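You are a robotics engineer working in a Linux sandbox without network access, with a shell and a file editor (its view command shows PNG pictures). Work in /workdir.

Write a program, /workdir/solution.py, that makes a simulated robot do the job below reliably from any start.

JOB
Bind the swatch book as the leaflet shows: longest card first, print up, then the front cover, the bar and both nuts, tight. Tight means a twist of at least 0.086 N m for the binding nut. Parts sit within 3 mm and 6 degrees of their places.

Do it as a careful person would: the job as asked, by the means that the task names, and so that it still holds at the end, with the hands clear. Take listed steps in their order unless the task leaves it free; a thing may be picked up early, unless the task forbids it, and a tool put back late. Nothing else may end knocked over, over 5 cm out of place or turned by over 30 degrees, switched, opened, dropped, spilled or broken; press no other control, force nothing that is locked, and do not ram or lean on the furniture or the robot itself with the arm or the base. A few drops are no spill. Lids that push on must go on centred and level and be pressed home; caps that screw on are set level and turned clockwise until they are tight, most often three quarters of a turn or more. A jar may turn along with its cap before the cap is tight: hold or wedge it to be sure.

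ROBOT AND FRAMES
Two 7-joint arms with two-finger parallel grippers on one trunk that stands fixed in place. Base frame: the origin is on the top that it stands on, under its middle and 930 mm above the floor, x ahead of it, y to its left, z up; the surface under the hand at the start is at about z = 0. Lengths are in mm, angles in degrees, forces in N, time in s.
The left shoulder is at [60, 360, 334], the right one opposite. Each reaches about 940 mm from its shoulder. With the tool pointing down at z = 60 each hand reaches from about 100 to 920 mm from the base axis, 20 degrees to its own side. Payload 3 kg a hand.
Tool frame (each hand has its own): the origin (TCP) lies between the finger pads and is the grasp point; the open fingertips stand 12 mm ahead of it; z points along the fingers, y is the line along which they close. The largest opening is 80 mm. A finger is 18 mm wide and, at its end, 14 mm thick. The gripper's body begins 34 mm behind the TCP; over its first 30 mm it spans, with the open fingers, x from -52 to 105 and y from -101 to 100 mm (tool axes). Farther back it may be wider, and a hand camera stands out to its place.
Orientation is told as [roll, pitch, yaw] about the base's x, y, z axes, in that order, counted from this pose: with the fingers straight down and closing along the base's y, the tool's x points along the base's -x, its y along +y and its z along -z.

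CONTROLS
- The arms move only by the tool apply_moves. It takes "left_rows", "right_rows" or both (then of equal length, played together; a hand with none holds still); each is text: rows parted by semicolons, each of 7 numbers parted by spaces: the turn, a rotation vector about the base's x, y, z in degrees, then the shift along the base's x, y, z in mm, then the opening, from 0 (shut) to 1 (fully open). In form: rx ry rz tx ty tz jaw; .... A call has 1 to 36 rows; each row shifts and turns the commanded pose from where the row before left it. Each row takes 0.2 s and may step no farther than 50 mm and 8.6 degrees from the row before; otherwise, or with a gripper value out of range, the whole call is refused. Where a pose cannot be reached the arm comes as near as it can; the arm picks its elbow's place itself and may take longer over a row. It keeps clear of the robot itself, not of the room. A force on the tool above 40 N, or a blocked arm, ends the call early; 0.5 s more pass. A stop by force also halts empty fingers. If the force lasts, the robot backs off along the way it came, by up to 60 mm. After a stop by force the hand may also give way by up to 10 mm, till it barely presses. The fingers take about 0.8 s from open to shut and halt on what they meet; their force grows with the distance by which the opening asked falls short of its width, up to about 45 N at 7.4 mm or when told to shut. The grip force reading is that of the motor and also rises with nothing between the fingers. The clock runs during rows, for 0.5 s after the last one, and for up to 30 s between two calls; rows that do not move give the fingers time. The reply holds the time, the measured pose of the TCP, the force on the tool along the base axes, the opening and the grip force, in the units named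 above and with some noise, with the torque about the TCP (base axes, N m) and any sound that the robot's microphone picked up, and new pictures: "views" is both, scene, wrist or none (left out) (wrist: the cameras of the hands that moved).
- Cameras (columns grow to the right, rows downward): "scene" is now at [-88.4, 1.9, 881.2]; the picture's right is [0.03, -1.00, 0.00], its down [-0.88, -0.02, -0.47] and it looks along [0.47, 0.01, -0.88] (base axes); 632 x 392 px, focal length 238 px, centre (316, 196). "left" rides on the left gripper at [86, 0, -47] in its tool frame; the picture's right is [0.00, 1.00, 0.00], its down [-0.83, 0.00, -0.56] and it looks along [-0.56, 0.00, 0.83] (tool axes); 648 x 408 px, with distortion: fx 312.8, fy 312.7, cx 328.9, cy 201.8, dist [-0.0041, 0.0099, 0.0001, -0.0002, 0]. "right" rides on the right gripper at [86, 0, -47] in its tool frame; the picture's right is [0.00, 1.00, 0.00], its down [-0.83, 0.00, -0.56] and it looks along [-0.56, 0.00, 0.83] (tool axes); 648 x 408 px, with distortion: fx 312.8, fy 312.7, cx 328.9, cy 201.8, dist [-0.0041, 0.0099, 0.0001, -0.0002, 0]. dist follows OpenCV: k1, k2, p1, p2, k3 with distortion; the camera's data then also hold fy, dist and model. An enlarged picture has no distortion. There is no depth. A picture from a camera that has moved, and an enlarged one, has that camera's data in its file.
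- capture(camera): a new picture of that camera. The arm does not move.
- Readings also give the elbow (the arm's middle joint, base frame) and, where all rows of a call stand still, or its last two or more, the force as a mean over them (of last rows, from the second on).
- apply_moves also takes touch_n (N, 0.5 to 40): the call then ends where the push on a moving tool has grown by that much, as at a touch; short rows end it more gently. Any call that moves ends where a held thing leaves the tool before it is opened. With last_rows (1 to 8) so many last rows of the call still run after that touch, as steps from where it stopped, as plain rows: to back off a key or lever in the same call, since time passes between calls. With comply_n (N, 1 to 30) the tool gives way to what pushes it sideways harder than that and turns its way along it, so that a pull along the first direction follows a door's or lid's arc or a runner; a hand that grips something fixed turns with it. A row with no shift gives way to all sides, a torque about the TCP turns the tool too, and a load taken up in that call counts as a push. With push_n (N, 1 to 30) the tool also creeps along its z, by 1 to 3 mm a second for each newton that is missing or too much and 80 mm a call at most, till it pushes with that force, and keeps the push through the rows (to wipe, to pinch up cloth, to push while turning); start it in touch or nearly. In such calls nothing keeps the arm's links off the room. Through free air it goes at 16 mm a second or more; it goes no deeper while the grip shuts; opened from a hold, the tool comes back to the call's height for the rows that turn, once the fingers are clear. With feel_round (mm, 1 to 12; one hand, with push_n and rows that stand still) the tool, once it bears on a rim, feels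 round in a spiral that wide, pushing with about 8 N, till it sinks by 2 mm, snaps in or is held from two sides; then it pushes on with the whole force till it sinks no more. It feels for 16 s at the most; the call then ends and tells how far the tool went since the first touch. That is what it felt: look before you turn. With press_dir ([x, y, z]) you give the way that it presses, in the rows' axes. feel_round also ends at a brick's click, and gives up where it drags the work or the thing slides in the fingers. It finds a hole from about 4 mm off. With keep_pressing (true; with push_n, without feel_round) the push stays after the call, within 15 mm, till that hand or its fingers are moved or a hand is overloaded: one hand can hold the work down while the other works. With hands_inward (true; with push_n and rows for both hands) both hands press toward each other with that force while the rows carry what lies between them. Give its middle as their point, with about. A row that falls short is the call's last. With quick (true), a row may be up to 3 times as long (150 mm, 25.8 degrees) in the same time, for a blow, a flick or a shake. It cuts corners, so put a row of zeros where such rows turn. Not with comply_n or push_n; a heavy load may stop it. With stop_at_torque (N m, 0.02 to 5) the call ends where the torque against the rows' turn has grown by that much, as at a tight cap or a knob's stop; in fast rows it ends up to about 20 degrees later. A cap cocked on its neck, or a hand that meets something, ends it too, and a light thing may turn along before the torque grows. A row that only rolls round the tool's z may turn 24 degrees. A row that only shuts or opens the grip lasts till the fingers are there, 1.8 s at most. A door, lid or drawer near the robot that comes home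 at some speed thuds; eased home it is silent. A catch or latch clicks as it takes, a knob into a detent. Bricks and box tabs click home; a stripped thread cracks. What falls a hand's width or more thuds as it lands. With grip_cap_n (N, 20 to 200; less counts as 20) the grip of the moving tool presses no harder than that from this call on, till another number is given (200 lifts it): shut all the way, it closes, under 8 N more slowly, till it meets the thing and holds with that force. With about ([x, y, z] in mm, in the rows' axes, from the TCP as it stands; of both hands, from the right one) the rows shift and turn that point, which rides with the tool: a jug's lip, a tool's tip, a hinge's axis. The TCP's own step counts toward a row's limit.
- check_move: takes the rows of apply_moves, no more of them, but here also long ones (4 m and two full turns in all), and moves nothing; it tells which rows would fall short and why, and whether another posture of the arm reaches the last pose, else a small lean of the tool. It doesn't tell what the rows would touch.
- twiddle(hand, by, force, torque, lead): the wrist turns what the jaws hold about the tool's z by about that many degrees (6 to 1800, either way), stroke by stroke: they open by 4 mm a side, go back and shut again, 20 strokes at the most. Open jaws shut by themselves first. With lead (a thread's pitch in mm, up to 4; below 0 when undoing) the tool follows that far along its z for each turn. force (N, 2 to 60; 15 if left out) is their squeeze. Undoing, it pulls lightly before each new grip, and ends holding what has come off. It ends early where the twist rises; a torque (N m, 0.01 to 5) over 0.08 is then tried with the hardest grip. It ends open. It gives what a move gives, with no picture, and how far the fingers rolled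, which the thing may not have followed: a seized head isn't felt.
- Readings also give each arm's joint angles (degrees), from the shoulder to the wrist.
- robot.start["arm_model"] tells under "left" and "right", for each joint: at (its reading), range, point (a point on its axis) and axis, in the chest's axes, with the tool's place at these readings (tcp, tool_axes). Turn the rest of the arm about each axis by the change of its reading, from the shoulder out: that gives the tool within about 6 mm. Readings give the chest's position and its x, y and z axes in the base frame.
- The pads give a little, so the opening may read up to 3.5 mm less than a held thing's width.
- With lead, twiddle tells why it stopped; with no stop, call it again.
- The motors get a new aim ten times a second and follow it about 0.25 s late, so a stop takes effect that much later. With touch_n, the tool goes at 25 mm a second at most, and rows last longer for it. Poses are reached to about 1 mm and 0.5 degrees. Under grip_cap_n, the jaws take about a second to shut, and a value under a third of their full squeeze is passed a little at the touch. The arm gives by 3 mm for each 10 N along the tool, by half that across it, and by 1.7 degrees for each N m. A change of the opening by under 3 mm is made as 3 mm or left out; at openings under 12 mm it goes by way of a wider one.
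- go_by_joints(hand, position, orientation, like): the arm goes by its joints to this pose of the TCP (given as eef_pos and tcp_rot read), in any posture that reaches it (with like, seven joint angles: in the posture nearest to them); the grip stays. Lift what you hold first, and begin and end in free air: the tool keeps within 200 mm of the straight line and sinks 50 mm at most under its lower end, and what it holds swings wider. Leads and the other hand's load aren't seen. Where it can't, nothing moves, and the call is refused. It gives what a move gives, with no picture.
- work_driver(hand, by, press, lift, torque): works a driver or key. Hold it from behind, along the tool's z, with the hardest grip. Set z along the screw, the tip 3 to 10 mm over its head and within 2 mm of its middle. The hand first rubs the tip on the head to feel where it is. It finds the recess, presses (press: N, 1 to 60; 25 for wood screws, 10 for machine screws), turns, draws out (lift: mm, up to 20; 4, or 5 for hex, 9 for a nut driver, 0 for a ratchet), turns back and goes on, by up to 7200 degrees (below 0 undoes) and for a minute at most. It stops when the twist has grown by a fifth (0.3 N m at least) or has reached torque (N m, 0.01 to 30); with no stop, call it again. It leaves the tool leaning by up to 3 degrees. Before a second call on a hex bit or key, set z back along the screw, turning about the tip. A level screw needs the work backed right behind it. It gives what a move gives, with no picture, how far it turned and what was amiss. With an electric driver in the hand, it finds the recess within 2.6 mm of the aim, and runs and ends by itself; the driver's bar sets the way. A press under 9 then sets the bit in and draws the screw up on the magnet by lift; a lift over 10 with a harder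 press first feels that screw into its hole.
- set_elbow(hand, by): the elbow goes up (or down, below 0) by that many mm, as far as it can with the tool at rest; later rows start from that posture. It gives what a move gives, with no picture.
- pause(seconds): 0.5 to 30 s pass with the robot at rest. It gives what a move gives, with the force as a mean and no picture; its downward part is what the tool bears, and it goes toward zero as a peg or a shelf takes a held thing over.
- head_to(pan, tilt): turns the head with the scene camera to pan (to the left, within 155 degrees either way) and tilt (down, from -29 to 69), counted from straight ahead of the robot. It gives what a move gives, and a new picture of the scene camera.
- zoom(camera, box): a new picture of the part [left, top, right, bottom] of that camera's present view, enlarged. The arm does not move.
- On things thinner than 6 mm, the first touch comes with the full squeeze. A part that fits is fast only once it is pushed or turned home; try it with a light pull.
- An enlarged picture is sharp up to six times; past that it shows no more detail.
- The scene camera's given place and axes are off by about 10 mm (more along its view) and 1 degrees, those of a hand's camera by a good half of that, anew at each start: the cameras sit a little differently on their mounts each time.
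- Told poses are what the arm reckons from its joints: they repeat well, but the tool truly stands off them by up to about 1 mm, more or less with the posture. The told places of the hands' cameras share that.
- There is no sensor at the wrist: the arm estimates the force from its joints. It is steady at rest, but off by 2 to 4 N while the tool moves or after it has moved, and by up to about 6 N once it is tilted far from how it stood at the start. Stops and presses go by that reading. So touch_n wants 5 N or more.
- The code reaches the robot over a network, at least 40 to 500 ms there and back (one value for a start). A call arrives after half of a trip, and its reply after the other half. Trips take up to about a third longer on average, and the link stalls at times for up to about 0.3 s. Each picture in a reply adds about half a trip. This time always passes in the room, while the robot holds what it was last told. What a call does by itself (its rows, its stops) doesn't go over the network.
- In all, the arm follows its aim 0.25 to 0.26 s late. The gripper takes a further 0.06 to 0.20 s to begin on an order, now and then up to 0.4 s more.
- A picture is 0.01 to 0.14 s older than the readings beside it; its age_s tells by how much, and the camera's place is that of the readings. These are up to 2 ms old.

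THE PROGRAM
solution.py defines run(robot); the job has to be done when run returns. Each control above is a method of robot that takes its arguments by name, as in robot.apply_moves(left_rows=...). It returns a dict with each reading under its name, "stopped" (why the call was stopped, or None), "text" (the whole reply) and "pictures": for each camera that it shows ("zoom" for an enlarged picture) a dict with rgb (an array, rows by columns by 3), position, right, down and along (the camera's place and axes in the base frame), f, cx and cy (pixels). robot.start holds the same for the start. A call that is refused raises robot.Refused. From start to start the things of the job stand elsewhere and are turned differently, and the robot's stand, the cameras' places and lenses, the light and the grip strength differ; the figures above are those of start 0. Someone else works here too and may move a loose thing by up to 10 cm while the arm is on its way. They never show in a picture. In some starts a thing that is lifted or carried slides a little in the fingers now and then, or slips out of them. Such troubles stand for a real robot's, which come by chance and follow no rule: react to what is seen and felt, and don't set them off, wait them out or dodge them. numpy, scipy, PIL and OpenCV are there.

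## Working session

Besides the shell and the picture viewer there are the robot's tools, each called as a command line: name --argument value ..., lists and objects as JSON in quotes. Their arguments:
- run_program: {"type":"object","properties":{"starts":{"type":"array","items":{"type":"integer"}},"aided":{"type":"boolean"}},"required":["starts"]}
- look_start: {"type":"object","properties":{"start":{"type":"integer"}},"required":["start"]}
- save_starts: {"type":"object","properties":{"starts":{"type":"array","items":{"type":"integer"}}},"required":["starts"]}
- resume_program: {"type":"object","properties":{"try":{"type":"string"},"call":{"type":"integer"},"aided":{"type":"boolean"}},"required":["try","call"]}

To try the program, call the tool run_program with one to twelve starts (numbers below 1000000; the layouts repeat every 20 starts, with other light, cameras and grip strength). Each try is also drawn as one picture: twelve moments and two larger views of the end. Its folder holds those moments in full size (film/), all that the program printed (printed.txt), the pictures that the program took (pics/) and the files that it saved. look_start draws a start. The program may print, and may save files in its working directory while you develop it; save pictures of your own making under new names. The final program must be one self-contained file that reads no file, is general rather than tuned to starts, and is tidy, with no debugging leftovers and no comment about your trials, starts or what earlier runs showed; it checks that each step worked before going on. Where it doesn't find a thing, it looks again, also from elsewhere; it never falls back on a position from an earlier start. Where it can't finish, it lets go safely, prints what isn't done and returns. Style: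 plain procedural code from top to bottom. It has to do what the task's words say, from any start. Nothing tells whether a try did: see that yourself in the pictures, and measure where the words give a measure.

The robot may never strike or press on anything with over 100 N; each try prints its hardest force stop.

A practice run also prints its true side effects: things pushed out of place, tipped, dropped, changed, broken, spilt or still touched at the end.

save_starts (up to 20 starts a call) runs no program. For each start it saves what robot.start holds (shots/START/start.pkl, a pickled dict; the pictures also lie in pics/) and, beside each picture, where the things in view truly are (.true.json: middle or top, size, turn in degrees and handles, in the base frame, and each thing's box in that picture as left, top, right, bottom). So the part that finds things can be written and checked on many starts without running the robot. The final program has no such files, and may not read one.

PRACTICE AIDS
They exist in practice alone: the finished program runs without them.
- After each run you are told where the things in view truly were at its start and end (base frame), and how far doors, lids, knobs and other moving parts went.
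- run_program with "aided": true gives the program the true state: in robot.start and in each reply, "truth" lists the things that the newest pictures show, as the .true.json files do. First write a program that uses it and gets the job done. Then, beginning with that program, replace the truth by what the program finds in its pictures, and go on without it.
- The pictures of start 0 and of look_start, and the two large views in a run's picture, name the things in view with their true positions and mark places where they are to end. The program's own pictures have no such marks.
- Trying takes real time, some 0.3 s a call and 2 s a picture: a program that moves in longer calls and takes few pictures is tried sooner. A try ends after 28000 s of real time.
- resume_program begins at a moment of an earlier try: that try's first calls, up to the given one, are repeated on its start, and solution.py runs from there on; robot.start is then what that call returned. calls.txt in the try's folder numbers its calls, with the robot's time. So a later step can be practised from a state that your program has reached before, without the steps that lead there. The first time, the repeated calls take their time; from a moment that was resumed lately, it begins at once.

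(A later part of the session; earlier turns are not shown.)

```bash
cd /workdir; cat -n src/a_head.py
```

```text
     1	"""Binds the swatch book with the right hand and its camera.
     2	
     3	The hand surveys the board, calibrates its camera on the parts that lie there, threads the
     4	cards, the front cover and the bar onto the two posts, and screws both nuts tight. Each part is
     5	measured where it lies, in the fingers and on the posts; one that slips or was moved is sought
     6	anew, and a card that can be reached only by its tail is first moved to free strips.
     7	Poses are 4 x 4 matrices in the base frame; lengths are in mm and angles in degrees.
     8	A part's frame lies on its top face, midway between its holes, with x toward its bound end.
     9	"""
    10	from types import SimpleNamespace
    11	
    12	import cv2
    13	import numpy as np
    14	from numpy.linalg import inv, norm
    15	from scipy.spatial.transform import Rotation
    16	
    17	# The kit.
    18	CARD_LENGTHS = {"red": 160, "blue": 150, "green": 140, "white": 130, "purple": 120,
    19	                "orange": 110, "yellow": 100}
    20	HEAD = 38.0            # from the middle of the holes to a card's bound end
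    21	POST_X = 24.0          # from that middle to either hole or post
    22	POST_HEIGHT = 43.0     # over the back cover
    23	BOARD_TOP = 11.0
    24	BOARD_REACH = (165, 230)  # from the board's middle to just past its edges
    25	RISER = 8.0            # each card waits on two wooden strips of this height
    26	NEST = 10.0            # the width of the blocks around the back cover
    27	NUT_TRAVEL = 6.0       # from where a nut meets the thread down to its seat
    28	LEAD = 0.8
    29	TORQUE = 0.16          # N m; well over the 0.086 that counts as tight
    30	
    31	# Colours against the board's: lightness, red-green and blue-yellow of the logarithms.
    32	BOARD_COLOUR = (5.06, 0.08, -0.20)
    33	COLOURS = {"board": (0, 0, 0), "shadow": (-0.8, -0.01, -0.02), "table": (-0.2, 0.02, 0.05),
    34	           "wood": (-0.35, 0.16, -0.38), "brass": (-0.73, 0.16, -1.05),
    35	           "steel": (-0.26, -0.07, 0.16), "black": (-0.95, -0.07, 0.2),
    36	           "red": (-0.97, 1.33, -0.76), "blue": (-0.44, -0.63, 0.93),
    37	           "green": (-0.71, -0.84, 0.04), "white": (0.37, -0.05, 0.1),
    38	           "purple": (-0.34, 0.32, 0.56), "orange": (-0.51, 0.45, -1.14),
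    39	           "yellow": (-0.19, 0.06, -1.24)}
    40	SHADED_BLACK = (-1.4, 0.03, 0.05)
    41	BRASSY = ("brass", "wood", "orange", "yellow")  # any of these may pass for brass in the shade
    42	
    43	# How far a part may be from where it is expected: x, y, z, roll, pitch, yaw.
    44	LEVEL = (6, 6, 0.3, 0.1, 0.1, 5)
    45	LOOSE = (8, 8, 8, 6, 6, 6)
    46	CLOSE = (2, 2, 2, 3, 3, 2)
    47	ON_POST = (0.2, 0.2, 5, 0.1, 0.1, 0.1)
    48	
    49	# The robot.
    50	SHOULDER = (60, -360)
    51	LEFT_PARK = (400, 560, 360)
    52	FULL_OPENING = 80.0
    53	LOOKOUT_HEIGHT = 360.0
    54	HOVER = 64.0           # the hand looks at a part from this far over its grasp
    55	TOUCH = 8.0            # N; ends a move near the work
    56	
    57	world = SimpleNamespace()
    58	
    59	
    60	# ---------------------------------------------------------------- geometry
    61	
    62	def pose(shift=(0, 0, 0), turn=(0, 0, 0)):
    63	    frame = np.eye(4)
    64	    frame[:3, :3] = cv2.Rodrigues(np.radians(np.array(turn, float)))[0]
    65	    frame[:3, 3] = shift
    66	    return frame
    67	
    68	
    69	def carry(frame, points):
    70	    return np.asarray(points, float) @ frame[:3, :3].T + frame[:3, 3]
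    71	
    72	
    73	def raised(frame, height):
    74	    return pose((0, 0, height)) @ frame
    75	
    76	
    77	def turn_of(frame):
    78	    return Rotation.from_matrix(frame[:3, :3]).as_rotvec(degrees=True)
    79	
    80	
    81	def yaw_of(frame):
    82	    return np.degrees(np.arctan2(frame[1, 0], frame[0, 0]))
    83	
    84	
    85	def level_at(frame, height):
    86	    return pose((*frame[:2, 3], height), (0, 0, yaw_of(frame)))
    87	
    88	
    89	def tilt_of(frame):
    90	    return np.degrees(np.arccos(min(1.0, abs(frame[2, 2]))))
    91	
    92	
    93	def is_near(one, other, shift, turn):
    94	    step = inv(one) @ other
    95	    return norm(step[:3, 3]) < shift and norm(turn_of(step)) < turn
    96	
    97	
    98	def grid(xs, ys, z=0.0):
    99	    x, y = np.meshgrid(xs, ys)
   100	    return np.dstack([x, y, np.full(x.shape, z)])
   101	
   102	
   103	def solve(misfits, start, spread, scale, rounds=4):
   104	    """Robust Gauss-Newton; the unknowns are expected to be within `spread` of zero."""
   105	    x = np.array(start, float)
   106	    prior = np.diag(1 / np.square(np.array(spread, float)))
   107	    for _ in range(rounds):
   108	        r = misfits(x)
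   109	        slope = np.column_stack([misfits(x + 0.01 * e) - r for e in np.eye(len(x))]) / 0.01
   110	        weighted = slope.T / (scale ** 2 + r ** 2)
   111	        x -= np.linalg.solve(weighted @ slope + prior, weighted @ r + prior @ x)
   112	    return x
   113	
   114	
   115	# ---------------------------------------------------------------- models of the parts
   116	
   117	# An edge point is a row: its place, the normal of the wall that meets it, the number of its group,
   118	# and the range of cosines between that normal and the line of sight in which it stands out.
   119	AWAY, TOWARD, ALWAYS = (0.02, 1), (-0.72, -0.02), (-1, 1)
   120	
   121	
   122	def ring(x, z, radius, count):
   123	    angle = np.linspace(0, 2 * np.pi, count, endpoint=False)
   124	    return np.column_stack([x + radius * np.cos(angle), radius * np.sin(angle), np.full(count, z)])
   125	
   126	
   127	def rim(x, z, radius, outward, group, facing, count):
   128	    return np.column_stack([ring(x, z, radius, count), ring(0, 0, outward, count),
   129	                            np.tile((group, *facing), (count, 1))])
   130	
   131	
   132	def new_part(**shape):
   133	    """`home` is where a card lay first; `misses` are vain searches and `failures` vain grasps."""
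   134	    return SimpleNamespace(**shape, pose=None, home=None, misses=[], failures=[], done=False)
   135	
   136	
   137	def plate(name, kind, colour, length, width, thick, rest):
   138	    """A flat part; its edges come in three groups: sides, ends and holes."""
   139	    head = length / 2 if kind == "bar" else HEAD
   140	    tail = head - length
   141	    edges = [(x, s * width / 2, 0, 0, s, 0, 0, *AWAY)
   142	             for x in np.arange(tail + 2, head, 3) for s in (-1, 1)]
   143	    edges += [(x, y, 0, s, 0, 0, 1, *AWAY) for x, s in ((tail, -1), (head, 1))
   144	              for y in np.arange(2 - width / 2, width / 2 - 1, 2)]
   145	    if kind != "back":
   146	        bore, facing = (3.12, ALWAYS) if kind == "bar" else (3, AWAY)
   147	        edges = np.vstack([edges] + [rim(x, 0, bore, -1, 2, facing, 24) for x in (POST_X, -POST_X)])
   148	    face = grid(np.linspace(tail, head, length // 3), np.linspace(-width, width, width // 3) / 2)
   149	    return new_part(name=name, kind=kind, colour=colour, head=head, tail=tail, width=width,
   150	                    thick=thick, rest=rest, edges=np.array(edges, float), face=face.reshape(-1, 3))
   151	
   152	
   153	def nut(name):
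   154	    """A knurled nut; its edges are the two rims of its head and that of its bore."""
   155	    face = np.vstack([ring(0, 0, radius, 16) for radius in (5, 7.5, 10)])
   156	    edges = np.vstack([rim(0, -0.35, 10, 1, 0, AWAY, 48), rim(0, -8.2, 10.15, 1, 1, TOWARD, 48),
   157	                       rim(0, -0.2, 3.1, -1, 2, AWAY, 24)])
   158	    return new_part(name=name, kind="nut", colour="brass", head=10, tail=-10, width=20,
   159	                    thick=12, rest=12, edges=edges, face=face)
   160	
   161	
   162	def make_kit():
   163	    """The back cover, and the loose parts in the leaflet's order, each with its seat."""
   164	    back = plate("back cover", "back", "black", 170, 54, 4, 4)
   165	    back.posts = np.vstack([ring(x, z, 2.5, 6) for x in (POST_X, -POST_X)
   166	                            for z in np.linspace(0, POST_HEIGHT, 10)])
   167	    colours = sorted(CARD_LENGTHS, key=CARD_LENGTHS.get, reverse=True)
   168	    parts = [plate(c + " card", "card", c, CARD_LENGTHS[c], 48, 3, RISER + 3) for c in colours]
   169	    parts.append(plate("front cover", "card", "black", 90, 48, 3, RISER + 3))
   170	    parts.append(plate("bar", "bar", "steel", 72, 22, 8, 8))
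   171	    height = 0
   172	    for part in parts:
   173	        height += part.thick
   174	        part.seat = pose((0, 0, height))
   175	    for name, x in (("outer nut", POST_X), ("inner nut", -POST_X)):
   176	        parts.append(nut(name))
   177	        parts[-1].seat = pose((x, 0, height + 12))
   178	    return back, parts
   179	
   180	
   181	def middle_of(part):
   182	    return pose(((part.head + part.tail) / 2, 0, 0))
   183	
   184	
   185	def covers(part, points, margin):
   186	    """Which points, given in the part's frame, lie over its outline grown by a margin."""
   187	    x, y = points[..., 0], points[..., 1]
   188	    if part.kind == "nut":
   189	        return np.hypot(x, y) < part.head + margin
   190	    return (x > part.tail - margin) & (x < part.head + margin) & (abs(y) < part.width / 2 + margin)
   191	
   192	
   193	def end_for_end(part, frame):
   194	    return frame @ pose((part.head + part.tail, 0, 0), (0, 0, 180))
   195	
   196	
   197	def beyond_board(points):
   198	    """How far each point lies beyond the board's edges; below 0 on the board."""
   199	    return (abs(points[..., :2] - world.zone[:2, 3]) - BOARD_REACH).max(axis=-1)
   200	
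   201	
   202	# ---------------------------------------------------------------- pictures
   203	
   204	def project(view, points, mount=None):
   205	    camera = view.tool @ (world.mount if mount is None else mount)
   206	    local = (points - camera[:3, 3]) @ camera[:3, :3]
   207	    flat = local[..., :2] / np.maximum(local[..., 2:], 5)
   208	    r2 = np.minimum(flat[..., :1] ** 2 + flat[..., 1:] ** 2, 3)
   209	    return flat * (1 + view.dist[0] * r2 + view.dist[1] * r2 ** 2) * view.focal + view.centre
   210	
   211	
   212	def sample(image, pixels):
   213	    mode = cv2.INTER_NEAREST if image.dtype == np.uint8 else cv2.INTER_LINEAR
   214	    return cv2.remap(image, pixels.astype(np.float32), None, mode)
   215	
   216	
   217	def tool_of(reply):
   218	    frame = pose(reply["right_eef_pos"])
   219	    frame[:3, :3] = Rotation.from_euler("xyz", reply["right_tcp_rot"], degrees=True).as_matrix()
   220	    return frame @ pose(turn=(0, 180, 0))
   221	
   222	
   223	def told_mount(reply):
   224	    """The camera's pose on the tool as the robot tells it."""
   225	    picture = reply["pictures"]["right"]
   226	    camera = pose(picture["position"])
   227	    axes = np.column_stack([picture["right"], picture["down"], picture["along"]])
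   228	    camera[:3, :3] = Rotation.from_matrix(axes).as_matrix()
   229	    return inv(tool_of(reply)) @ camera
   230	
   231	
   232	def make_view(reply):
   233	    picture = reply["pictures"]["right"]
   234	    rgb = np.asarray(picture["rgb"], np.float32)
   235	    view = SimpleNamespace(
   236	        tool=tool_of(reply), focal=np.array([picture["f"], picture.get("fy", picture["f"])]),
   237	        centre=np.array([picture["cx"], picture["cy"]]), dist=picture.get("dist", (0, 0)),
   238	        log=np.log(cv2.GaussianBlur(rgb, (0, 0), 0.8) + 25),
   239	        linear=cv2.GaussianBlur((rgb / 255) ** 2.2, (0, 0), 0.7),
   240	        clear=np.zeros(rgb.shape[:2], np.uint8))
   241	    view.clear[2:-2, 2:-2] = 1
   242	    inner = reply["right_grip_width"] / 2
   243	    for side in (-1, 1):
   244	        corners = [(x, side * (inner + y), z) for x in (-12, 12)
   245	                   for y, z in ((0, 14), (18, 14), (0, -14), (20, -40), (55, -40))]
   246	        outline = project(view, carry(view.tool, corners)).round().astype(np.int32)
   247	        cv2.fillConvexPoly(view.clear, cv2.convexHull(outline), 0)
   248	    view.tones = view.log @ np.float32([[1 / 3, 1, -0.5], [1 / 3, -1, -0.5], [1 / 3, 0, 1]])
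   249	    view.tones -= board_tone(view)
   250	    view.labels = name_colours(view.tones)
   251	    return view
   252	
   253	
   254	def in_sight(view, image, points):
   255	    """What the image holds at those of a grid of points that the fingers do not hide."""
   256	    pixels = project(view, points)
   257	    return sample(image, pixels)[sample(view.clear, pixels) > 0]
   258	
   259	
   260	def board_tone(view):
   261	    """The board's tone. Its tint is learnt from high up; lower down a card may fill the view."""
   262	    spots = carry(world.zone, grid(np.arange(-150, 151, 4), np.arange(-200, 201, 4)))
   263	    found = in_sight(view, view.tones, spots)
   264	    if view.tool[2, 3] > LOOKOUT_HEIGHT - 10:
   265	        world.board = np.array(BOARD_COLOUR)
   266	        for tolerance in (0.16, 0.1, 0.07):
   267	            near = found[norm((found - world.board) * (0.2, 1, 1), axis=1) < tolerance]
   268	            if len(near) > 50:
   269	                world.board = np.median(near, axis=0)
   270	    near = found[norm(found[:, 1:] - world.board[1:], axis=1) < 0.05]
   271	    return np.r_[np.median(near[:, 0]), world.board[1:]] if len(near) > 50 else world.board
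   272	
   273	
   274	def name_colours(tones):
   275	    """For each pixel the number of the nearest of COLOURS; glare may make a card paler."""
   276	    shades = list(enumerate(np.array(list(COLOURS.values()), float)))
   277	    shades += [(number, 0.55 * tone + (0.1, 0, 0)) for number, tone in shades
   278	               if list(COLOURS)[number] in CARD_LENGTHS and norm(tone[1:]) > 0.5]
   279	    shades.append((list(COLOURS).index("black"), SHADED_BLACK))
   280	    weight = np.float32([0.35, 1, 1])
   281	    centres = np.float32([tone for _, tone in shades]) * weight
   282	    nearest = ((tones * weight) @ centres.T - (centres ** 2).sum(axis=1) / 2).argmax(axis=2)
   283	    return np.uint8([number for number, _ in shades])[nearest]
   284	
   285	
   286	def has_hue(view, part, frame):
   287	    """Whether the part's face, where the pose puts it, has the part's hue in any light."""
   288	    tones = in_sight(view, view.tones, carry(frame, part.face[None]))
   289	    if len(tones) == 0:
   290	        return False
   291	    tint, own = complex(*np.median(tones, axis=0)[1:]), complex(*COLOURS[part.colour][1:])
   292	    if abs(own) < 0.4:
   293	        return abs(tint) < 0.4
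   294	    return abs(tint) > 0.3 and abs(np.angle(tint / own, deg=True)) < 12
   295	
   296	
   297	def colour_signs(view, part, points, colours):
   298	    """For a grid of points: 1 where it shows one of the colours, 0 where it is hidden, else -1."""
   299	    pixels = project(view, points)
   300	    seen = sample(view.clear, pixels) > 0
   301	    match = seen & np.isin(sample(view.labels, pixels), [list(COLOURS).index(c) for c in colours])
   302	    if part.kind == "nut":
   303	        bore = int(7.5 / norm(points[0, 1] - points[0, 0]) + 0.01) | 1
   304	        match = cv2.morphologyEx(np.uint8(match), cv2.MORPH_CLOSE, np.ones((bore, bore)))
   305	    rays = points - (view.tool @ world.mount)[:3, 3]
   306	    for other in [world.back] + world.parts:
   307	        if other is not part and other.colour == part.colour and other.pose is not None:
   308	            there = points + rays * (other.pose[2, 3] - points[..., 2:]) / rays[..., 2:]
   309	            if other.pose[2, 3] > points[..., 2].mean() - 9 and part is not world.back:
   310	                seen &= ~covers(other, carry(inv(other.pose), there), 3)
   311	    return np.float32(seen) * np.where(match, np.float32(1), np.float32(-1))
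   312	
   313	
   314	def search(view, part, around, reach, turns):
   315	    """The pose, in the plane of `around`, at which the part's outline best fits its colour."""
   316	    step = 3.0 if reach > 100 else 1.5
   317	    own = int((np.hypot(part.head - part.tail, part.width) / 2 + 9) / step)
   318	    ticks = step * np.arange(-own - int(reach / step), own + int(reach / step) + 1)
   319	    centre = around @ middle_of(part)
   320	    points = carry(centre, grid(ticks, ticks, -part.thick / 3))
   321	    same = colour_signs(view, part, points, [part.colour])
   322	    alike = colour_signs(view, part, points, BRASSY) if part.kind == "nut" else same
   323	    doubt = np.clip(beyond_board(points) / 150, 0, 0.4)
   324	    doubt += sum(0.6 * (norm(points[..., :2] - miss[:2, 3], axis=2) < 40) for miss in part.misses)
   325	    patch = grid(step * np.arange(-own, own + 1), step * np.arange(-own, own + 1))
   326	    best, found = 0.35, None
   327	    for turn in [0] if part.kind == "nut" else turns:
   328	        local = carry(middle_of(part) @ pose(turn=(0, 0, -turn)), patch)
   329	        inside = np.float32(covers(part, local, -1))
   330	        halo = np.float32(covers(part, local, 8) & ~covers(part, local, 2))
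   331	        score = cv2.filter2D(same, -1, inside / inside.sum()) - doubt
   332	        score -= 0.6 * cv2.filter2D(alike, -1, halo / halo.sum())
   333	        _, top, _, (column, row) = cv2.minMaxLoc(score[own:-own, own:-own])
   334	        if top > best:
   335	            shift = (ticks[own + column], ticks[own + row], 0)
   336	            best, found = top, centre @ pose(shift, (0, 0, turn)) @ inv(middle_of(part))
   337	    return found
   338	
   339	
   340	def trace_edges(view, part, frame, reach):
   341	    """Finds the part's silhouette within `reach` pixels of where the pose puts it."""
   342	    points, normals = part.edges[:, :3], part.edges[:, 3:6]
   343	    groups, least, most = part.edges[:, 6:].T
   344	    rays = points - (inv(frame) @ view.tool @ world.mount)[:3, 3]
   345	    away = (rays * normals).sum(axis=1) / norm(rays, axis=1)
   346	    keep = (least < away) & (away < most)
   347	    points, normals, groups = points[keep], normals[keep], groups[keep]
   348	    at = project(view, carry(frame, points))
   349	    along = project(view, carry(frame, points + 0.1 * np.cross((0, 0, 1), normals))) - at
   350	    along /= norm(along, axis=1, keepdims=True) + 1e-9
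   351	    across = along[:, ::-1] * (1, -1)
   352	    outward = project(view, carry(frame, points + 0.1 * normals)) - at
   353	    across *= np.sign((across * outward).sum(axis=1, keepdims=True))
   354	    steps = np.arange(-reach - 2.5, reach + 2.6, 0.5)
   355	    line = at[:, None] + steps[:, None] * across[:, None]
   356	    seen = sample(view.clear, line[:, 4:-4]).all(axis=1)
   357	    log, linear = (sum(sample(image, line + k * along[:, None]) for k in (-1, 0, 1)) / 3
   358	                   for image in (view.log, view.linear))
   359	    contrast = norm(log[:, 6:-4] - log[:, 4:-6], axis=2)
   360	    unlike = norm(log[:, 1:-9] - log[:, :3].mean(axis=1, keepdims=True), axis=2)
   361	    coarse = (contrast * np.exp(-(unlike / 0.3) ** 2)).argmax(axis=1)
   362	    rows = np.arange(len(points))
   363	    window = coarse[:, None] + np.arange(1, 10)
   364	    slope = norm(linear[rows[:, None], window + 1] - linear[rows[:, None], window - 1], axis=2)
   365	    peak = slope[:, 1:-1].argmax(axis=1) + 1
   366	    left, top, right = (slope[rows, peak + k] for k in (-1, 0, 1))
   367	    fine = np.clip((left - right) / np.minimum(left - 2 * top + right, -1e-9) / 2, -1, 1)
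   368	    offset = steps[window[rows, peak]] + fine / 2
   369	    good = seen & (contrast[rows, coarse] > 0.04)
   370	    return SimpleNamespace(view=view, points=points[good], groups=groups[good],
   371	                           pixels=(at + offset[:, None] * across)[good], across=across[good],
   372	                           sought=groups[seen])
   373	
   374	
   375	def misfit(trace, frame, mount=None):
   376	    offset = project(trace.view, carry(frame, trace.points), mount) - trace.pixels
   377	    return (offset * trace.across).sum(axis=1)
   378	
   379	
   380	def fit(view, part, guess, spread):
   381	    """The part's pose from its edges, and the share of them that bear it out.
   382	
   383	    That is 0 unless two groups of edges agree; where little else is in sight, the holes suffice.
   384	    """
   385	    x = np.zeros(6)
   386	    spread = (*spread[:5], 0.01) if part.kind == "nut" else spread
   387	    for reach in (8, 4, 3):
   388	        trace = trace_edges(view, part, guess @ pose(x[:3], x[3:]), reach)
   389	        x = solve(lambda x: misfit(trace, guess @ pose(x[:3], x[3:])), x, spread, reach / 5)
   390	    frame = guess @ pose(x[:3], x[3:])
   391	    hits = trace.groups[abs(misfit(trace, frame)) < 0.9]
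   392	    shares = [(hits == group).sum() / max(11, (trace.sought == group).sum()) for group in range(3)]
   393	    only_holes = (trace.sought == 2).sum() > max(36, 3 * (trace.sought != 2).sum())
   394	    agreed = shares[2] > 0.7 if only_holes else sorted(shares)[1] >= 0.45
   395	    if not agreed or any(abs(x) > 2 * np.array(spread) + 1) or not has_hue(view, part, frame):
   396	        return frame, 0
   397	    return frame, len(hits) / (len(trace.sought) + 10)
   398	
   399	
   400	def best_fit(view, part, guesses, spreads):
   401	    """The best of the fits from these guesses, or None; early and level ones are favoured."""
   402	    best, found = 0, None
   403	    for spread in spreads:
   404	        for guess in guesses:
   405	            if guess is not None:
   406	                frame, support = fit(view, part, guess, spread)
   407	                support *= 0.88 if spread == LOOSE else 1
   408	                if support > 1.04 * best:
   409	                    best, found = support, frame
   410	    return found
   411	
   412	
   413	def print_evidence(view, card, frame):
   414	    """How strongly the picture shows holes and print where this pose puts them."""
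   415	    face = in_sight(view, view.log, carry(frame, card.face[None]))
   416	    if len(face) == 0:
   417	        return 0
   418	    evidence = 0
   419	    for spots in grid((-POST_X, POST_X), [0]), grid(card.tail + np.r_[4:10], np.r_[-12:-4, 5:13]):
   420	        pixels = project(view, carry(frame, spots))
   421	        evidence += np.mean(norm(sample(view.log, pixels) - np.median(face, axis=0), axis=2)
   422	                            * sample(view.clear, pixels))
   423	    return evidence
   424	
   425	
   426	def right_way_round(views, part, frame):
   427	    """A card's pose or its end-for-end twin, whichever the pictures bear out."""
   428	    if frame is None or part.kind != "card":
   429	        return frame
   430	    return max(frame, end_for_end(part, frame),
   431	               key=lambda way: sum(print_evidence(view, part, way) for view in views))
   432	
   433	
   434	def lacks_holes(view, part, frame):
   435	    """Whether a card shows no holes where this pose puts them in plain sight."""
   436	    trace = trace_edges(view, part, frame, 3)
   437	    hits = trace.groups[abs(misfit(trace, frame)) < 0.9]
   438	    return part.kind == "card" and (trace.sought == 2).sum() > 15 and (hits == 2).sum() < 4
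   439	
   440	
   441	def shows_posts(views, frame):
   442	    """Whether the pictures show brass where this pose of the back cover puts the posts' feet."""
   443	    feet = carry(frame, np.vstack([grid((-POST_X, POST_X), [0], z) for z in (3, 6, 9, 12)]))
   444	    tones = np.vstack([in_sight(view, view.tones, feet) for view in views])
   445	    return (tones[:, 2] < -0.25).sum() > 0.65 * max(8, len(tones))
   446	
   447	
   448	def detect(view, part):
   449	    """Looks for the part anywhere on and around the board."""
   450	    around = raised(world.zone, part.rest) @ inv(middle_of(part))
   451	    rough = search(view, part, around, 330, range(-180, 0, 6))
   452	    if rough is None:
   453	        return None
   454	    return right_way_round([view], part, search(view, part, rough, 4, np.arange(-3, 3.1, 1.5)))
   455	
   456	
   457	def track(view, part, guess, spreads=(LEVEL, LOOSE), reach=16):
   458	    """The part's pose if it is within `reach` of the guess."""
   459	    return best_fit(view, part, [guess, search(view, part, guess, reach, range(-6, 7, 3))], spreads)
   460	
   461	
   462	def hunt(view, part):
   463	    """The part's pose anywhere in the view, at any height, flat or leaning; or else a rough one."""
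   464	    rough = detect(view, part)
   465	    if rough is None:
   466	        return None
   467	    eye = (view.tool @ world.mount)[:3, 3]
   468	    ray = (rough @ middle_of(part))[:3, 3] - eye
   469	    guesses = []
   470	    for floor in (BOARD_TOP, BOARD_TOP + part.rest - part.thick, 30, 45, 0):
   471	        level = pose(eye + ray * (floor + part.thick - eye[2]) / ray[2], (0, 0, yaw_of(rough)))
   472	        for tilt in ((0, 0, 0), (0, 15, 0), (0, -15, 0), (20, 0, 0), (-20, 0, 0)):
   473	            guess = level @ pose(turn=tilt) @ inv(middle_of(part))
   474	            guesses.append(search(view, part, guess, 16, range(-8, 9, 4)))
   475	    frame = best_fit(view, part, guesses, [LEVEL, LOOSE])
   476	    return rough if frame is None else right_way_round([view], part, frame)
   477	
   478	
   479	def calibrate(views):
   480	    """Fits the camera's mount and the places of the flat parts to all the views at once.
   481	
   482	    It takes two rounds, since a mount that is far off shows few parts in the near views at first.
   483	    """
   484	    plates = [p for p in [world.back] + world.parts if p.kind != "nut" and p.pose is not None]
   485	    start = world.mount
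   486	
   487	    def unpack(x):
   488	        moves = zip(plates, x[6:].reshape(-1, 3))
   489	        return (start @ pose(x[:3], x[3:6]),
   490	                [part.pose @ pose((m[0], m[1], 0), (0, 0, m[2])) for part, m in moves])
   491	
   492	    def misfits(x):
   493	        mount, frames = unpack(x)
   494	        return np.concatenate([[]] + [misfit(trace, frames[k], mount) for k, trace in traces])
   495	
   496	    spread = (10, 10, 10, 1, 1, 1) + (20, 20, 5) * len(plates)
   497	    x = np.zeros(len(spread))
   498	    frames = [part.pose for part in plates]
   499	    for _ in range(2):
   500	        traces = []
   501	        for view in views:
   502	            for k, part in enumerate(plates):
   503	                rough = search(view, part, frames[k], 30, range(-6, 7, 3))
   504	                frame = best_fit(view, part, [rough], [(6, 6, 10, 1, 1, 3)])
   505	                if frame is not None:
   506	                    traces.append((k, trace_edges(view, part, frame, 2)))
   507	        x = solve(misfits, x, spread, 20, 2)
   508	        x = solve(misfits, x, spread, 2, 3)
   509	        world.mount, frames = unpack(x)
   510	    all_used = len({id(trace.view) for _, trace in traces}) == len(views)
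   511	    traces = [(k, trace_edges(view, part, frames[k], 3))
   512	              for view in views for k, part in enumerate(plates)]
   513	    traces = [(k, trace) for k, trace in traces if len(trace.points) > 10]
   514	    x = solve(misfits, x, spread, 0.5, 3)
   515	    if not (all_used and traces) or np.median(abs(misfits(x))) > 0.7:
   516	        world.mount = start
   517	        return False
   518	    world.mount, frames = unpack(x)
   519	    for part, frame in zip(plates, frames):
   520	        part.pose = frame
   521	    return True
   522	
   523	
   524	def tall_things(views):
   525	    """Points on whatever stands high around the board, by sweeping a plane through the views."""
   526	    def local_mean(image):
   527	        return cv2.blur(image, (7, 7))
   528	
   529	    def texture(view, points):
   530	        pixels = project(view, points)
   531	        grey = sample(view.grey, pixels)
   532	        grey -= local_mean(grey)
   533	        seen = local_mean(np.float32(sample(view.clear, pixels))) > 0.99
   534	        return grey, local_mean(grey ** 2), seen
   535	
   536	    for view in views:
   537	        view.grey = view.log.mean(axis=2)
   538	    camera = views[0].tool @ world.mount
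   539	    eye = camera[:3, 3]
   540	    rays = grid(np.arange(-1.05, 1.05, 0.0064), np.arange(-0.65, 0.66, 0.0064), 1)
   541	    rays = rays @ camera[:3, :3].T
   542	    rays /= -rays[..., 2:]
   543	    own, own_power, own_seen = texture(views[0], eye + 100 * rays)
   544	    drops = 1 / np.linspace(1 / (eye[2] + 8), 1 / (eye[2] - 210), 60)
   545	    scores = []
   546	    for drop in drops:
   547	        agreements = []
   548	        for view in views[1:]:
   549	            grey, power, seen = texture(view, eye + drop * rays)
   550	            agreements.append(seen * local_mean(own * grey) / np.sqrt(own_power * power + 1e-8))
   551	        scores.append(np.min(agreements, axis=0))
   552	    level = np.argmax(scores, axis=0).astype(np.uint8)
   553	    sure = own_seen & (np.max(scores, axis=0) > 0.8) & (own_power > 0.02 ** 2)
   554	    sure &= cv2.absdiff(level, cv2.medianBlur(level, 5)) <= 1
   555	    sure &= (drops[level] < eye[2] - 35) & (level < len(drops) - 1)
   556	    sure = cv2.morphologyEx(np.uint8(sure), cv2.MORPH_OPEN, np.ones((3, 3), np.uint8)) > 0
   557	    points = (eye + drops[level][..., None] * rays)[sure]
   558	    points = points[beyond_board(points) > 0]
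   559	    columns = np.vstack([points - (0, 0, depth) for depth in range(0, 200, 12)])
   560	    return (5, 5, 12) * np.unique(np.round(columns[columns[:, 2] > 15] / (5, 5, 12)), axis=0)
```

```bash
cd /workdir; ls runs | tail -30; ls runs/044_start181; cat runs/044_start181/printed.txt; tail -60 runs/044_start181/calls.txt | cut -c1-220; cat dev/pics.py dev/plain.py dev/rp.py dev/wrap.py dev/cache_init.py
```

```text
034_start145
034_start146
034_start147
034_start148
034_start149
034_start150
034_start172
034_start175
035_start147
036_start147
037_start147
038_start147
039_start147
040_start147
041_start147
042_start147
043_start143
043_start147
044_start180
044_start181
044_start182
044_start183
044_start184
044_start185
044_start186
044_start187
044_start188
044_start189
044_start190
044_start191
calls.txt
film
film.png
pics
printed.txt
solution.py
Not done: orange card, yellow card, front cover, bar, outer nut, inner nut
110 208.5 s apply_moves
111 209.5 s apply_moves
112 211.1 s apply_moves
113 212.0 s apply_moves
114 213.4 s apply_moves
115 217.2 s apply_moves
116 218.2 s apply_moves
117 220.8 s apply_moves
118 221.8 s apply_moves
119 225.3 s apply_moves
120 226.3 s apply_moves
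121 228.1 s apply_moves
122 230.8 s apply_moves
123 233.3 s apply_moves
124 234.2 s apply_moves
125 238.1 s apply_moves
126 239.0 s apply_moves
127 240.4 s apply_moves
128 242.3 s apply_moves
129 253.4 s apply_moves
130 254.3 s apply_moves
131 257.8 s apply_moves
132 258.8 s apply_moves
133 259.8 s apply_moves
134 263.6 s apply_moves
135 264.6 s apply_moves
136 269.0 s apply_moves
137 269.9 s apply_moves
138 274.0 s apply_moves
139 275.1 s apply_moves
140 278.2 s apply_moves
141 279.1 s apply_moves
142 284.3 s apply_moves
143 285.3 s apply_moves
144 291.2 s apply_moves
145 292.5 s apply_moves
146 293.5 s apply_moves
147 297.5 s apply_moves
148 298.5 s apply_moves
149 304.5 s apply_moves
150 305.7 s apply_moves
151 306.7 s apply_moves
152 310.6 s apply_moves
153 311.5 s apply_moves
154 317.3 s apply_moves
155 318.5 s apply_moves
156 319.5 s apply_moves
157 323.5 s apply_moves
158 324.5 s apply_moves
159 330.2 s apply_moves
160 331.5 s apply_moves
161 332.4 s apply_moves
162 336.8 s apply_moves
163 337.7 s apply_moves
164 343.0 s apply_moves
165 344.1 s apply_moves
166 345.1 s apply_moves
167 349.1 s apply_moves
168 350.1 s apply_moves
169 354.3 s apply_moves
"""contact sheet and tool poses from the pictures of a plain (unlogged) try"""
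import sys,json,glob; sys.path.insert(0,'/workdir/dev')
from rp import *
run,a,b=sys.argv[1],int(sys.argv[2]),int(sys.argv[3])
fs=sorted(glob.glob(f'/workdir/runs/{run}/pics/*_right.png'))
def cam(f):
    j=json.load(open(f[:-4]+'.json')); c=pose(j['position']); c[:3,:3]=np.column_stack([j['right'],j['down'],j['along']]); return c,j
M=pose((86,0,-47)); M[:3,:3]=np.column_stack([(0,1,0),(-.83,0,-.56),(-.56,0,.83)])
ims=[]
for k,f in enumerate(fs[a:b],a):
    c,j=cam(f); t=c@inv(M); e=Rotation.from_matrix((t@pose(turn=(0,180,0)))[:3,:3]).as_euler('xyz',degrees=True)
    print(k,f.split('/')[-1][:3],t[:3,3].round(0),e.round(0))
    im=cv2.resize(cv2.imread(f),None,fx=.6,fy=.6,interpolation=cv2.INTER_AREA); cv2.putText(im,str(k),(3,18),0,.6,(0,255,255),2); ims.append(im)
sheet(ims,4)
"""views of any try, from its pics folder"""
import sys,json,glob; sys.path.insert(0,'/workdir/dev')
from rp import *
_d=pickle.load(open('/workdir/runs/026_start132/log.pkl','rb')); TOLD=told_mount(_d['start'])
def files(run): return sorted(glob.glob(f'/workdir/runs/{run}/pics/*_right.png'))
def reply_of(f,width=80):
    j=json.load(open(f[:-4]+'.json')); c=pose(j['position']); c[:3,:3]=Rotation.from_matrix(np.column_stack([j['right'],j['down'],j['along']])).as_matrix()
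    t=c@inv(TOLD); j['rgb']=cv2.imread(f)[...,::-1].copy()
    return dict(pictures={'right':j},right_eef_pos=t[:3,3],right_tcp_rot=Rotation.from_matrix((t@pose(turn=(0,180,0)))[:3,:3]).as_euler('xyz',degrees=True),right_grip_width=width)
def pv(f,width=80):
    r=reply_of(f,width); v=make_view(r); v.rgb=r['pictures']['right']['rgb']; v.n=f.split('/')[-1][:3]; return v
def fresh():
    world.mount=TOLD; world.zone=pose((370,0,BOARD_TOP)); world.board=np.array(BOARD_COLOUR); world.tall=np.zeros((0,3)); world.back,world.parts=make_kit()
def views_of(run,ks):
    """the k-th pictures (1 = first lookout) of a try, from its folder or else from its log"""
    fs=files(run)
    if fs: return [pv(fs[k]) for k in ks]
    d=pickle.load(open(f'/workdir/runs/{run}/log.pkl','rb'))
    ns=[0]+[n for n,l in enumerate(d['log'],1) if 'right' in (l[2].get('pictures') or {})]
    return [vw(d,ns[k]) for k in ks]
"""offline helpers on logged tries"""
import sys,pickle,time,os,re
os.system("cd /workdir; cat src/a_head.py src/b_move.py > /tmp/sol.py"); sys.path.insert(0,"/tmp")
from sol import *
import sol
np.set_printoptions(precision=2,suppress=True,linewidth=200)
def load(run):
    d=pickle.load(open(f'/workdir/runs/{run}/log.pkl','rb'))
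    w=d['world']; world.mount=w['mount']; world.zone=w['zone']; world.tall=w['tall']
    world.back,world.parts=make_kit(); world.back.pose=w['back'].pose
    world.board=np.array(BOARD_COLOUR); [vw(d,n) for n in (3,9)]
    return d
def rep(d,n):
    r=dict(d['log'][n-1][2]); pic=dict(r['pictures']['right']); pic['rgb']=cv2.imdecode(pic['rgb'],1); r['pictures']={'right':pic}; return r
def vw(d,n):
    r=rep(d,n); v=make_view(r); v.rgb=r['pictures']['right']['rgb']; v.truth=r.get('truth',[]); v.n=n; return v
def part_named(n): return next(p for p in [world.back]+world.parts if p.name.startswith(n))
def true_pose(v,p,near=None):
    n=p.name.replace(' card',' sample card')
    ts=[t for t in v.truth if t['name']==n or (p.kind in('nut','bar') and p.kind in t['name'])]
    if not ts: return None
    t=ts[0] if near is None else min(ts,key=lambda t:norm(np.array(t['centre'][:2])-near[:2]))
    return pose(np.array(t['centre'])+(0,0,p.thick/2),(0,0,0 if p.kind=='nut' else t['yaw']+90))@inv(middle_of(p))
PAL=np.uint8([(170,160,140),(60,55,50),(110,90,80),(200,150,90),(150,110,0),(130,140,170),(0,0,0),(255,0,0),(0,60,255),(0,200,0),(255,255,255),(160,0,220),(255,130,0),(255,255,0)])
def overlay(v,p=None,frame=None,k=1.5,reach=3,labels=False):
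    rgb=PAL[v.labels]*v.clear[...,None] if labels else v.rgb
    im=cv2.resize(np.ascontiguousarray(rgb[...,::-1]),None,fx=k,fy=k,interpolation=cv2.INTER_CUBIC)
    if frame is not None:
        t=trace_edges(v,p,frame,reach)
        for q in project(v,carry(frame,t.points)): cv2.circle(im,tuple(np.round((q+.5)*k-.5).astype(int)),1,(255,255,0),-1)
        for q in t.pixels: cv2.circle(im,tuple(np.round((q+.5)*k-.5).astype(int)),1,(0,0,255),-1)
    cv2.putText(im,f'#{v.n}',(3,18),0,.6,(0,255,255),2)
    return im
def sheet(ims,cols,out='/tmp/m.png'):
    while len(ims)%cols: ims.append(0*ims[0])
    cv2.imwrite(out,np.vstack([np.hstack(ims[i:i+cols]) for i in range(0,len(ims),cols)]))
def gap(one, other):
    step = inv(one) @ other
    return norm(step[:3, 3]), norm(turn_of(step))


# ======== development wrapper
import pickle, time as _time
np.set_printoptions(precision=1, suppress=True, linewidth=200)
_LOG = []; _T = open('trace.txt', 'w')
def _p(*a): print(*a, file=_T, flush=True)
def _f(m):
    if m is None: return 'None'
    e = Rotation.from_matrix(m[:3, :3] if m[2, 2] > 0 else (m @ pose(turn=(0, 180, 0)))[:3, :3]).as_euler('xyz', degrees=True)
    return f'{m[:3,3]} {e}'
class _Proxy:
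    def __init__(s, r): s.r = r; s.start = r.start; s.Refused = r.Refused; s.seen = {}
    def __getattr__(s, name):
        def call(**k):
            o = getattr(s.r, name)(**k)
            d = {a: b for a, b in o.items() if a != 'text'}
            if 'right' in (o.get('pictures') or {}):
                pic = dict(o['pictures']['right']); pic['rgb'] = cv2.imencode('.png', np.asarray(pic['rgb']))[1]; d['pictures'] = {'right': pic}
            _LOG.append((name, k, d))
            n = sum(len(v.split(';')) for a, v in k.items() if a.endswith('rows'))
            snd = [l for l in o['text'].split('\n') if 'sound' in l or 'hear' in l or 'rolled' in l or 'first touch' in l]
            if 'right_eef_pos' in o:
                _p(f"#{len(_LOG)} {o['time_s']:.1f} {name[:7]} {n or ''}", {a: b for a, b in k.items() if not a.endswith('rows') and a not in ('camera','hand')} or '', o['right_eef_pos'], o['right_tcp_rot'], 'F', o['right_force'], 'w', o['right_grip_width'], (o['stopped'] or '')[:110], snd or '')
            else: _p(f'#{len(_LOG)}', name, list(o))
            world.truth = o.get('truth') or getattr(world, 'truth', [])
            return o
        return call
def _truth(part):
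    n = part.name.replace(' card', ' sample card')
    return ' '.join(f"T{t['centre']} {t['yaw']} {t.get('tilt')}" for t in getattr(world, 'truth', []) if t['name'] == n or (part.kind in ('nut', 'bar') and part.kind in t['name']))
def _wrap(name, fmt):
    g = globals(); f = g[name]
    def w(*a, **k):
        t = _time.process_time(); o = f(*a, **k); s = fmt(o, *a)
        if s != '-': _p('   ', name, s, f'({_time.process_time()-t:.1f}s)')
        return o
    g[name] = w
_mid = lambda p, o: _f(None if o is None else o @ middle_of(p))
_wrap('track', lambda o, v, p, *a: f'{p.name} {_mid(p,o)} {_truth(p)}')
_wrap('hunt', lambda o, v, p, *a: f'{p.name} {_mid(p,o)} {_truth(p)}')
_wrap('choose_grip', lambda o, p, f: f'{_f(o[0])} cost {o[1]:.2f}' if f is p.pose else '-')
_wrap('shove', lambda o, r, p, *a: f'SHOVED {p.name} {_mid(p,p.pose)}')
_wrap('lay_down', lambda o, r, p, h: f'LAID {p.name} {_mid(p,p.pose)}')
_wrap('measure_held', lambda o, r, p, h: _f(None if o is None else inv(o)))
_wrap('calibrate', lambda o, v: o)
_wrap('place', lambda o, r, p: f'=========== {p.name} {o} book {_f(world.back.pose)}')
_wrap('tighten', lambda o, r, p: f'=========== {p.name} {o} {_f(p.pose)} {_truth(p)}')
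_run = run
def run(robot):
    p = _Proxy(robot)
    try: _run(p)
    except _Stop: pass
    finally:
        pickle.dump(dict(log=_LOG, start=robot.start, world=dict(world.__dict__)), open('log.pkl', 'wb'))
        print('calls', len(_LOG), 'time', _LOG[-1][2].get('time_s'))
class _Stop(Exception): pass
import sys; sys.path.insert(0,'dev')
from t_init import *
out={}
for s in (21,22,23,24,27,29,31,32,34,35,36,38):
    R,T,views=init(s,False)
    out[s]=dict(world=dict(world.__dict__),R=R,T=T)
pickle.dump(out,open('/tmp/inits.pkl','wb'))
```

```bash
cd /workdir; export OMP_NUM_THREADS=1; python3 dev/pics.py 044_start181 40 76; sed -n 90,135p runs/044_start181/calls.txt | tr '\n' ';'
```

```text
40 119 [380. -44.  58.] [ 0. -0. -0.]
41 122 [380. -45.  38.] [ 0.  0. -0.]
42 126 [381. -44. 101.] [ 0. -0.  0.]
43 128 [326.  67.  90.] [-0.  0.  0.]
44 131 [326.  67.  26.] [0. 0. 0.]
45 135 [381. -43.  75.] [-0.  0. -0.]
46 137 [381. -45.  58.] [ 0. -0.  0.]
47 140 [381. -44.  40.] [ 0. -0.  1.]
48 143 [382. -44. 103.] [-0. -0.  0.]
49 145 [ 486. -233.   90.] [-0. -0.  0.]
50 148 [ 485. -234.   26.] [-0. -0.  0.]
51 152 [380. -44.  75.] [-0.  0.  0.]
52 155 [393. -44.  69.] [-3. 20. -5.]
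53 160 [392. -40.  48.] [-3. 21. -4.]
54 163 [393. -44.  69.] [-3. 21. -4.]
55 165 [388. -45.  70.] [-3.  1. -5.]
56 168 [ 337. -235.   62.] [-4.  1. -5.]
57 172 [ 305. -235.  150.] [-0. 15. -0.]
58 175 [ 357. -236.   85.] [ 0. -1.  0.]
59 178 [ 355. -236.   24.] [-0. -1.  0.]
60 180 [ 354. -236.   85.] [-0. -1.  0.]
61 184 [ 354. -236.   23.] [-0. -1.  0.]
62 186 [ 340. -236.   84.] [-0. -1.  0.]
63 189 [ 339. -236.   23.] [-0. -1.  0.]
64 192 [ 355. -236.   85.] [-0. -1.  0.]
65 195 [ 354. -236.   24.] [-0. -2.  0.]
66 197 [ 319. -236.   85.] [ 0. 19.  0.]
67 201 [ 319. -236.   34.] [-0. 19. -0.]
68 203 [ 339. -236.   85.] [-0. -1. -0.]
90 174.4 s apply_moves;91 177.1 s apply_moves;92 178.6 s apply_moves;93 179.6 s apply_moves;94 181.1 s apply_moves;95 182.1 s apply_moves;96 183.5 s apply_moves;97 185.1 s apply_moves;98 186.0 s apply_moves;99 187.3 s apply_moves;100 191.4 s apply_moves;101 192.4 s apply_moves;102 194.7 s apply_moves;103 195.6 s apply_moves;104 199.1 s apply_moves;105 200.1 s apply_moves;106 201.8 s apply_moves;107 204.5 s apply_moves;108 206.1 s apply_moves;109 207.0 s apply_moves;110 208.5 s apply_moves;111 209.5 s apply_moves;112 211.1 s apply_moves;113 212.0 s apply_moves;114 213.4 s apply_moves;115 217.2 s apply_moves;116 218.2 s apply_moves;117 220.8 s apply_moves;118 221.8 s apply_moves;119 225.3 s apply_moves;120 226.3 s apply_moves;121 228.1 s apply_moves;122 230.8 s apply_moves;123 233.3 s apply_moves;124 234.2 s apply_moves;125 238.1 s apply_moves;126 239.0 s apply_moves;127 240.4 s apply_moves;128 242.3 s apply_moves;129 253.4 s apply_moves;130 254.3 s apply_moves;131 257.8 s apply_moves;132 258.8 s apply_moves;133 259.8 s apply_moves;134 263.6 s apply_moves;135 264.6 s apply_moves;
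```

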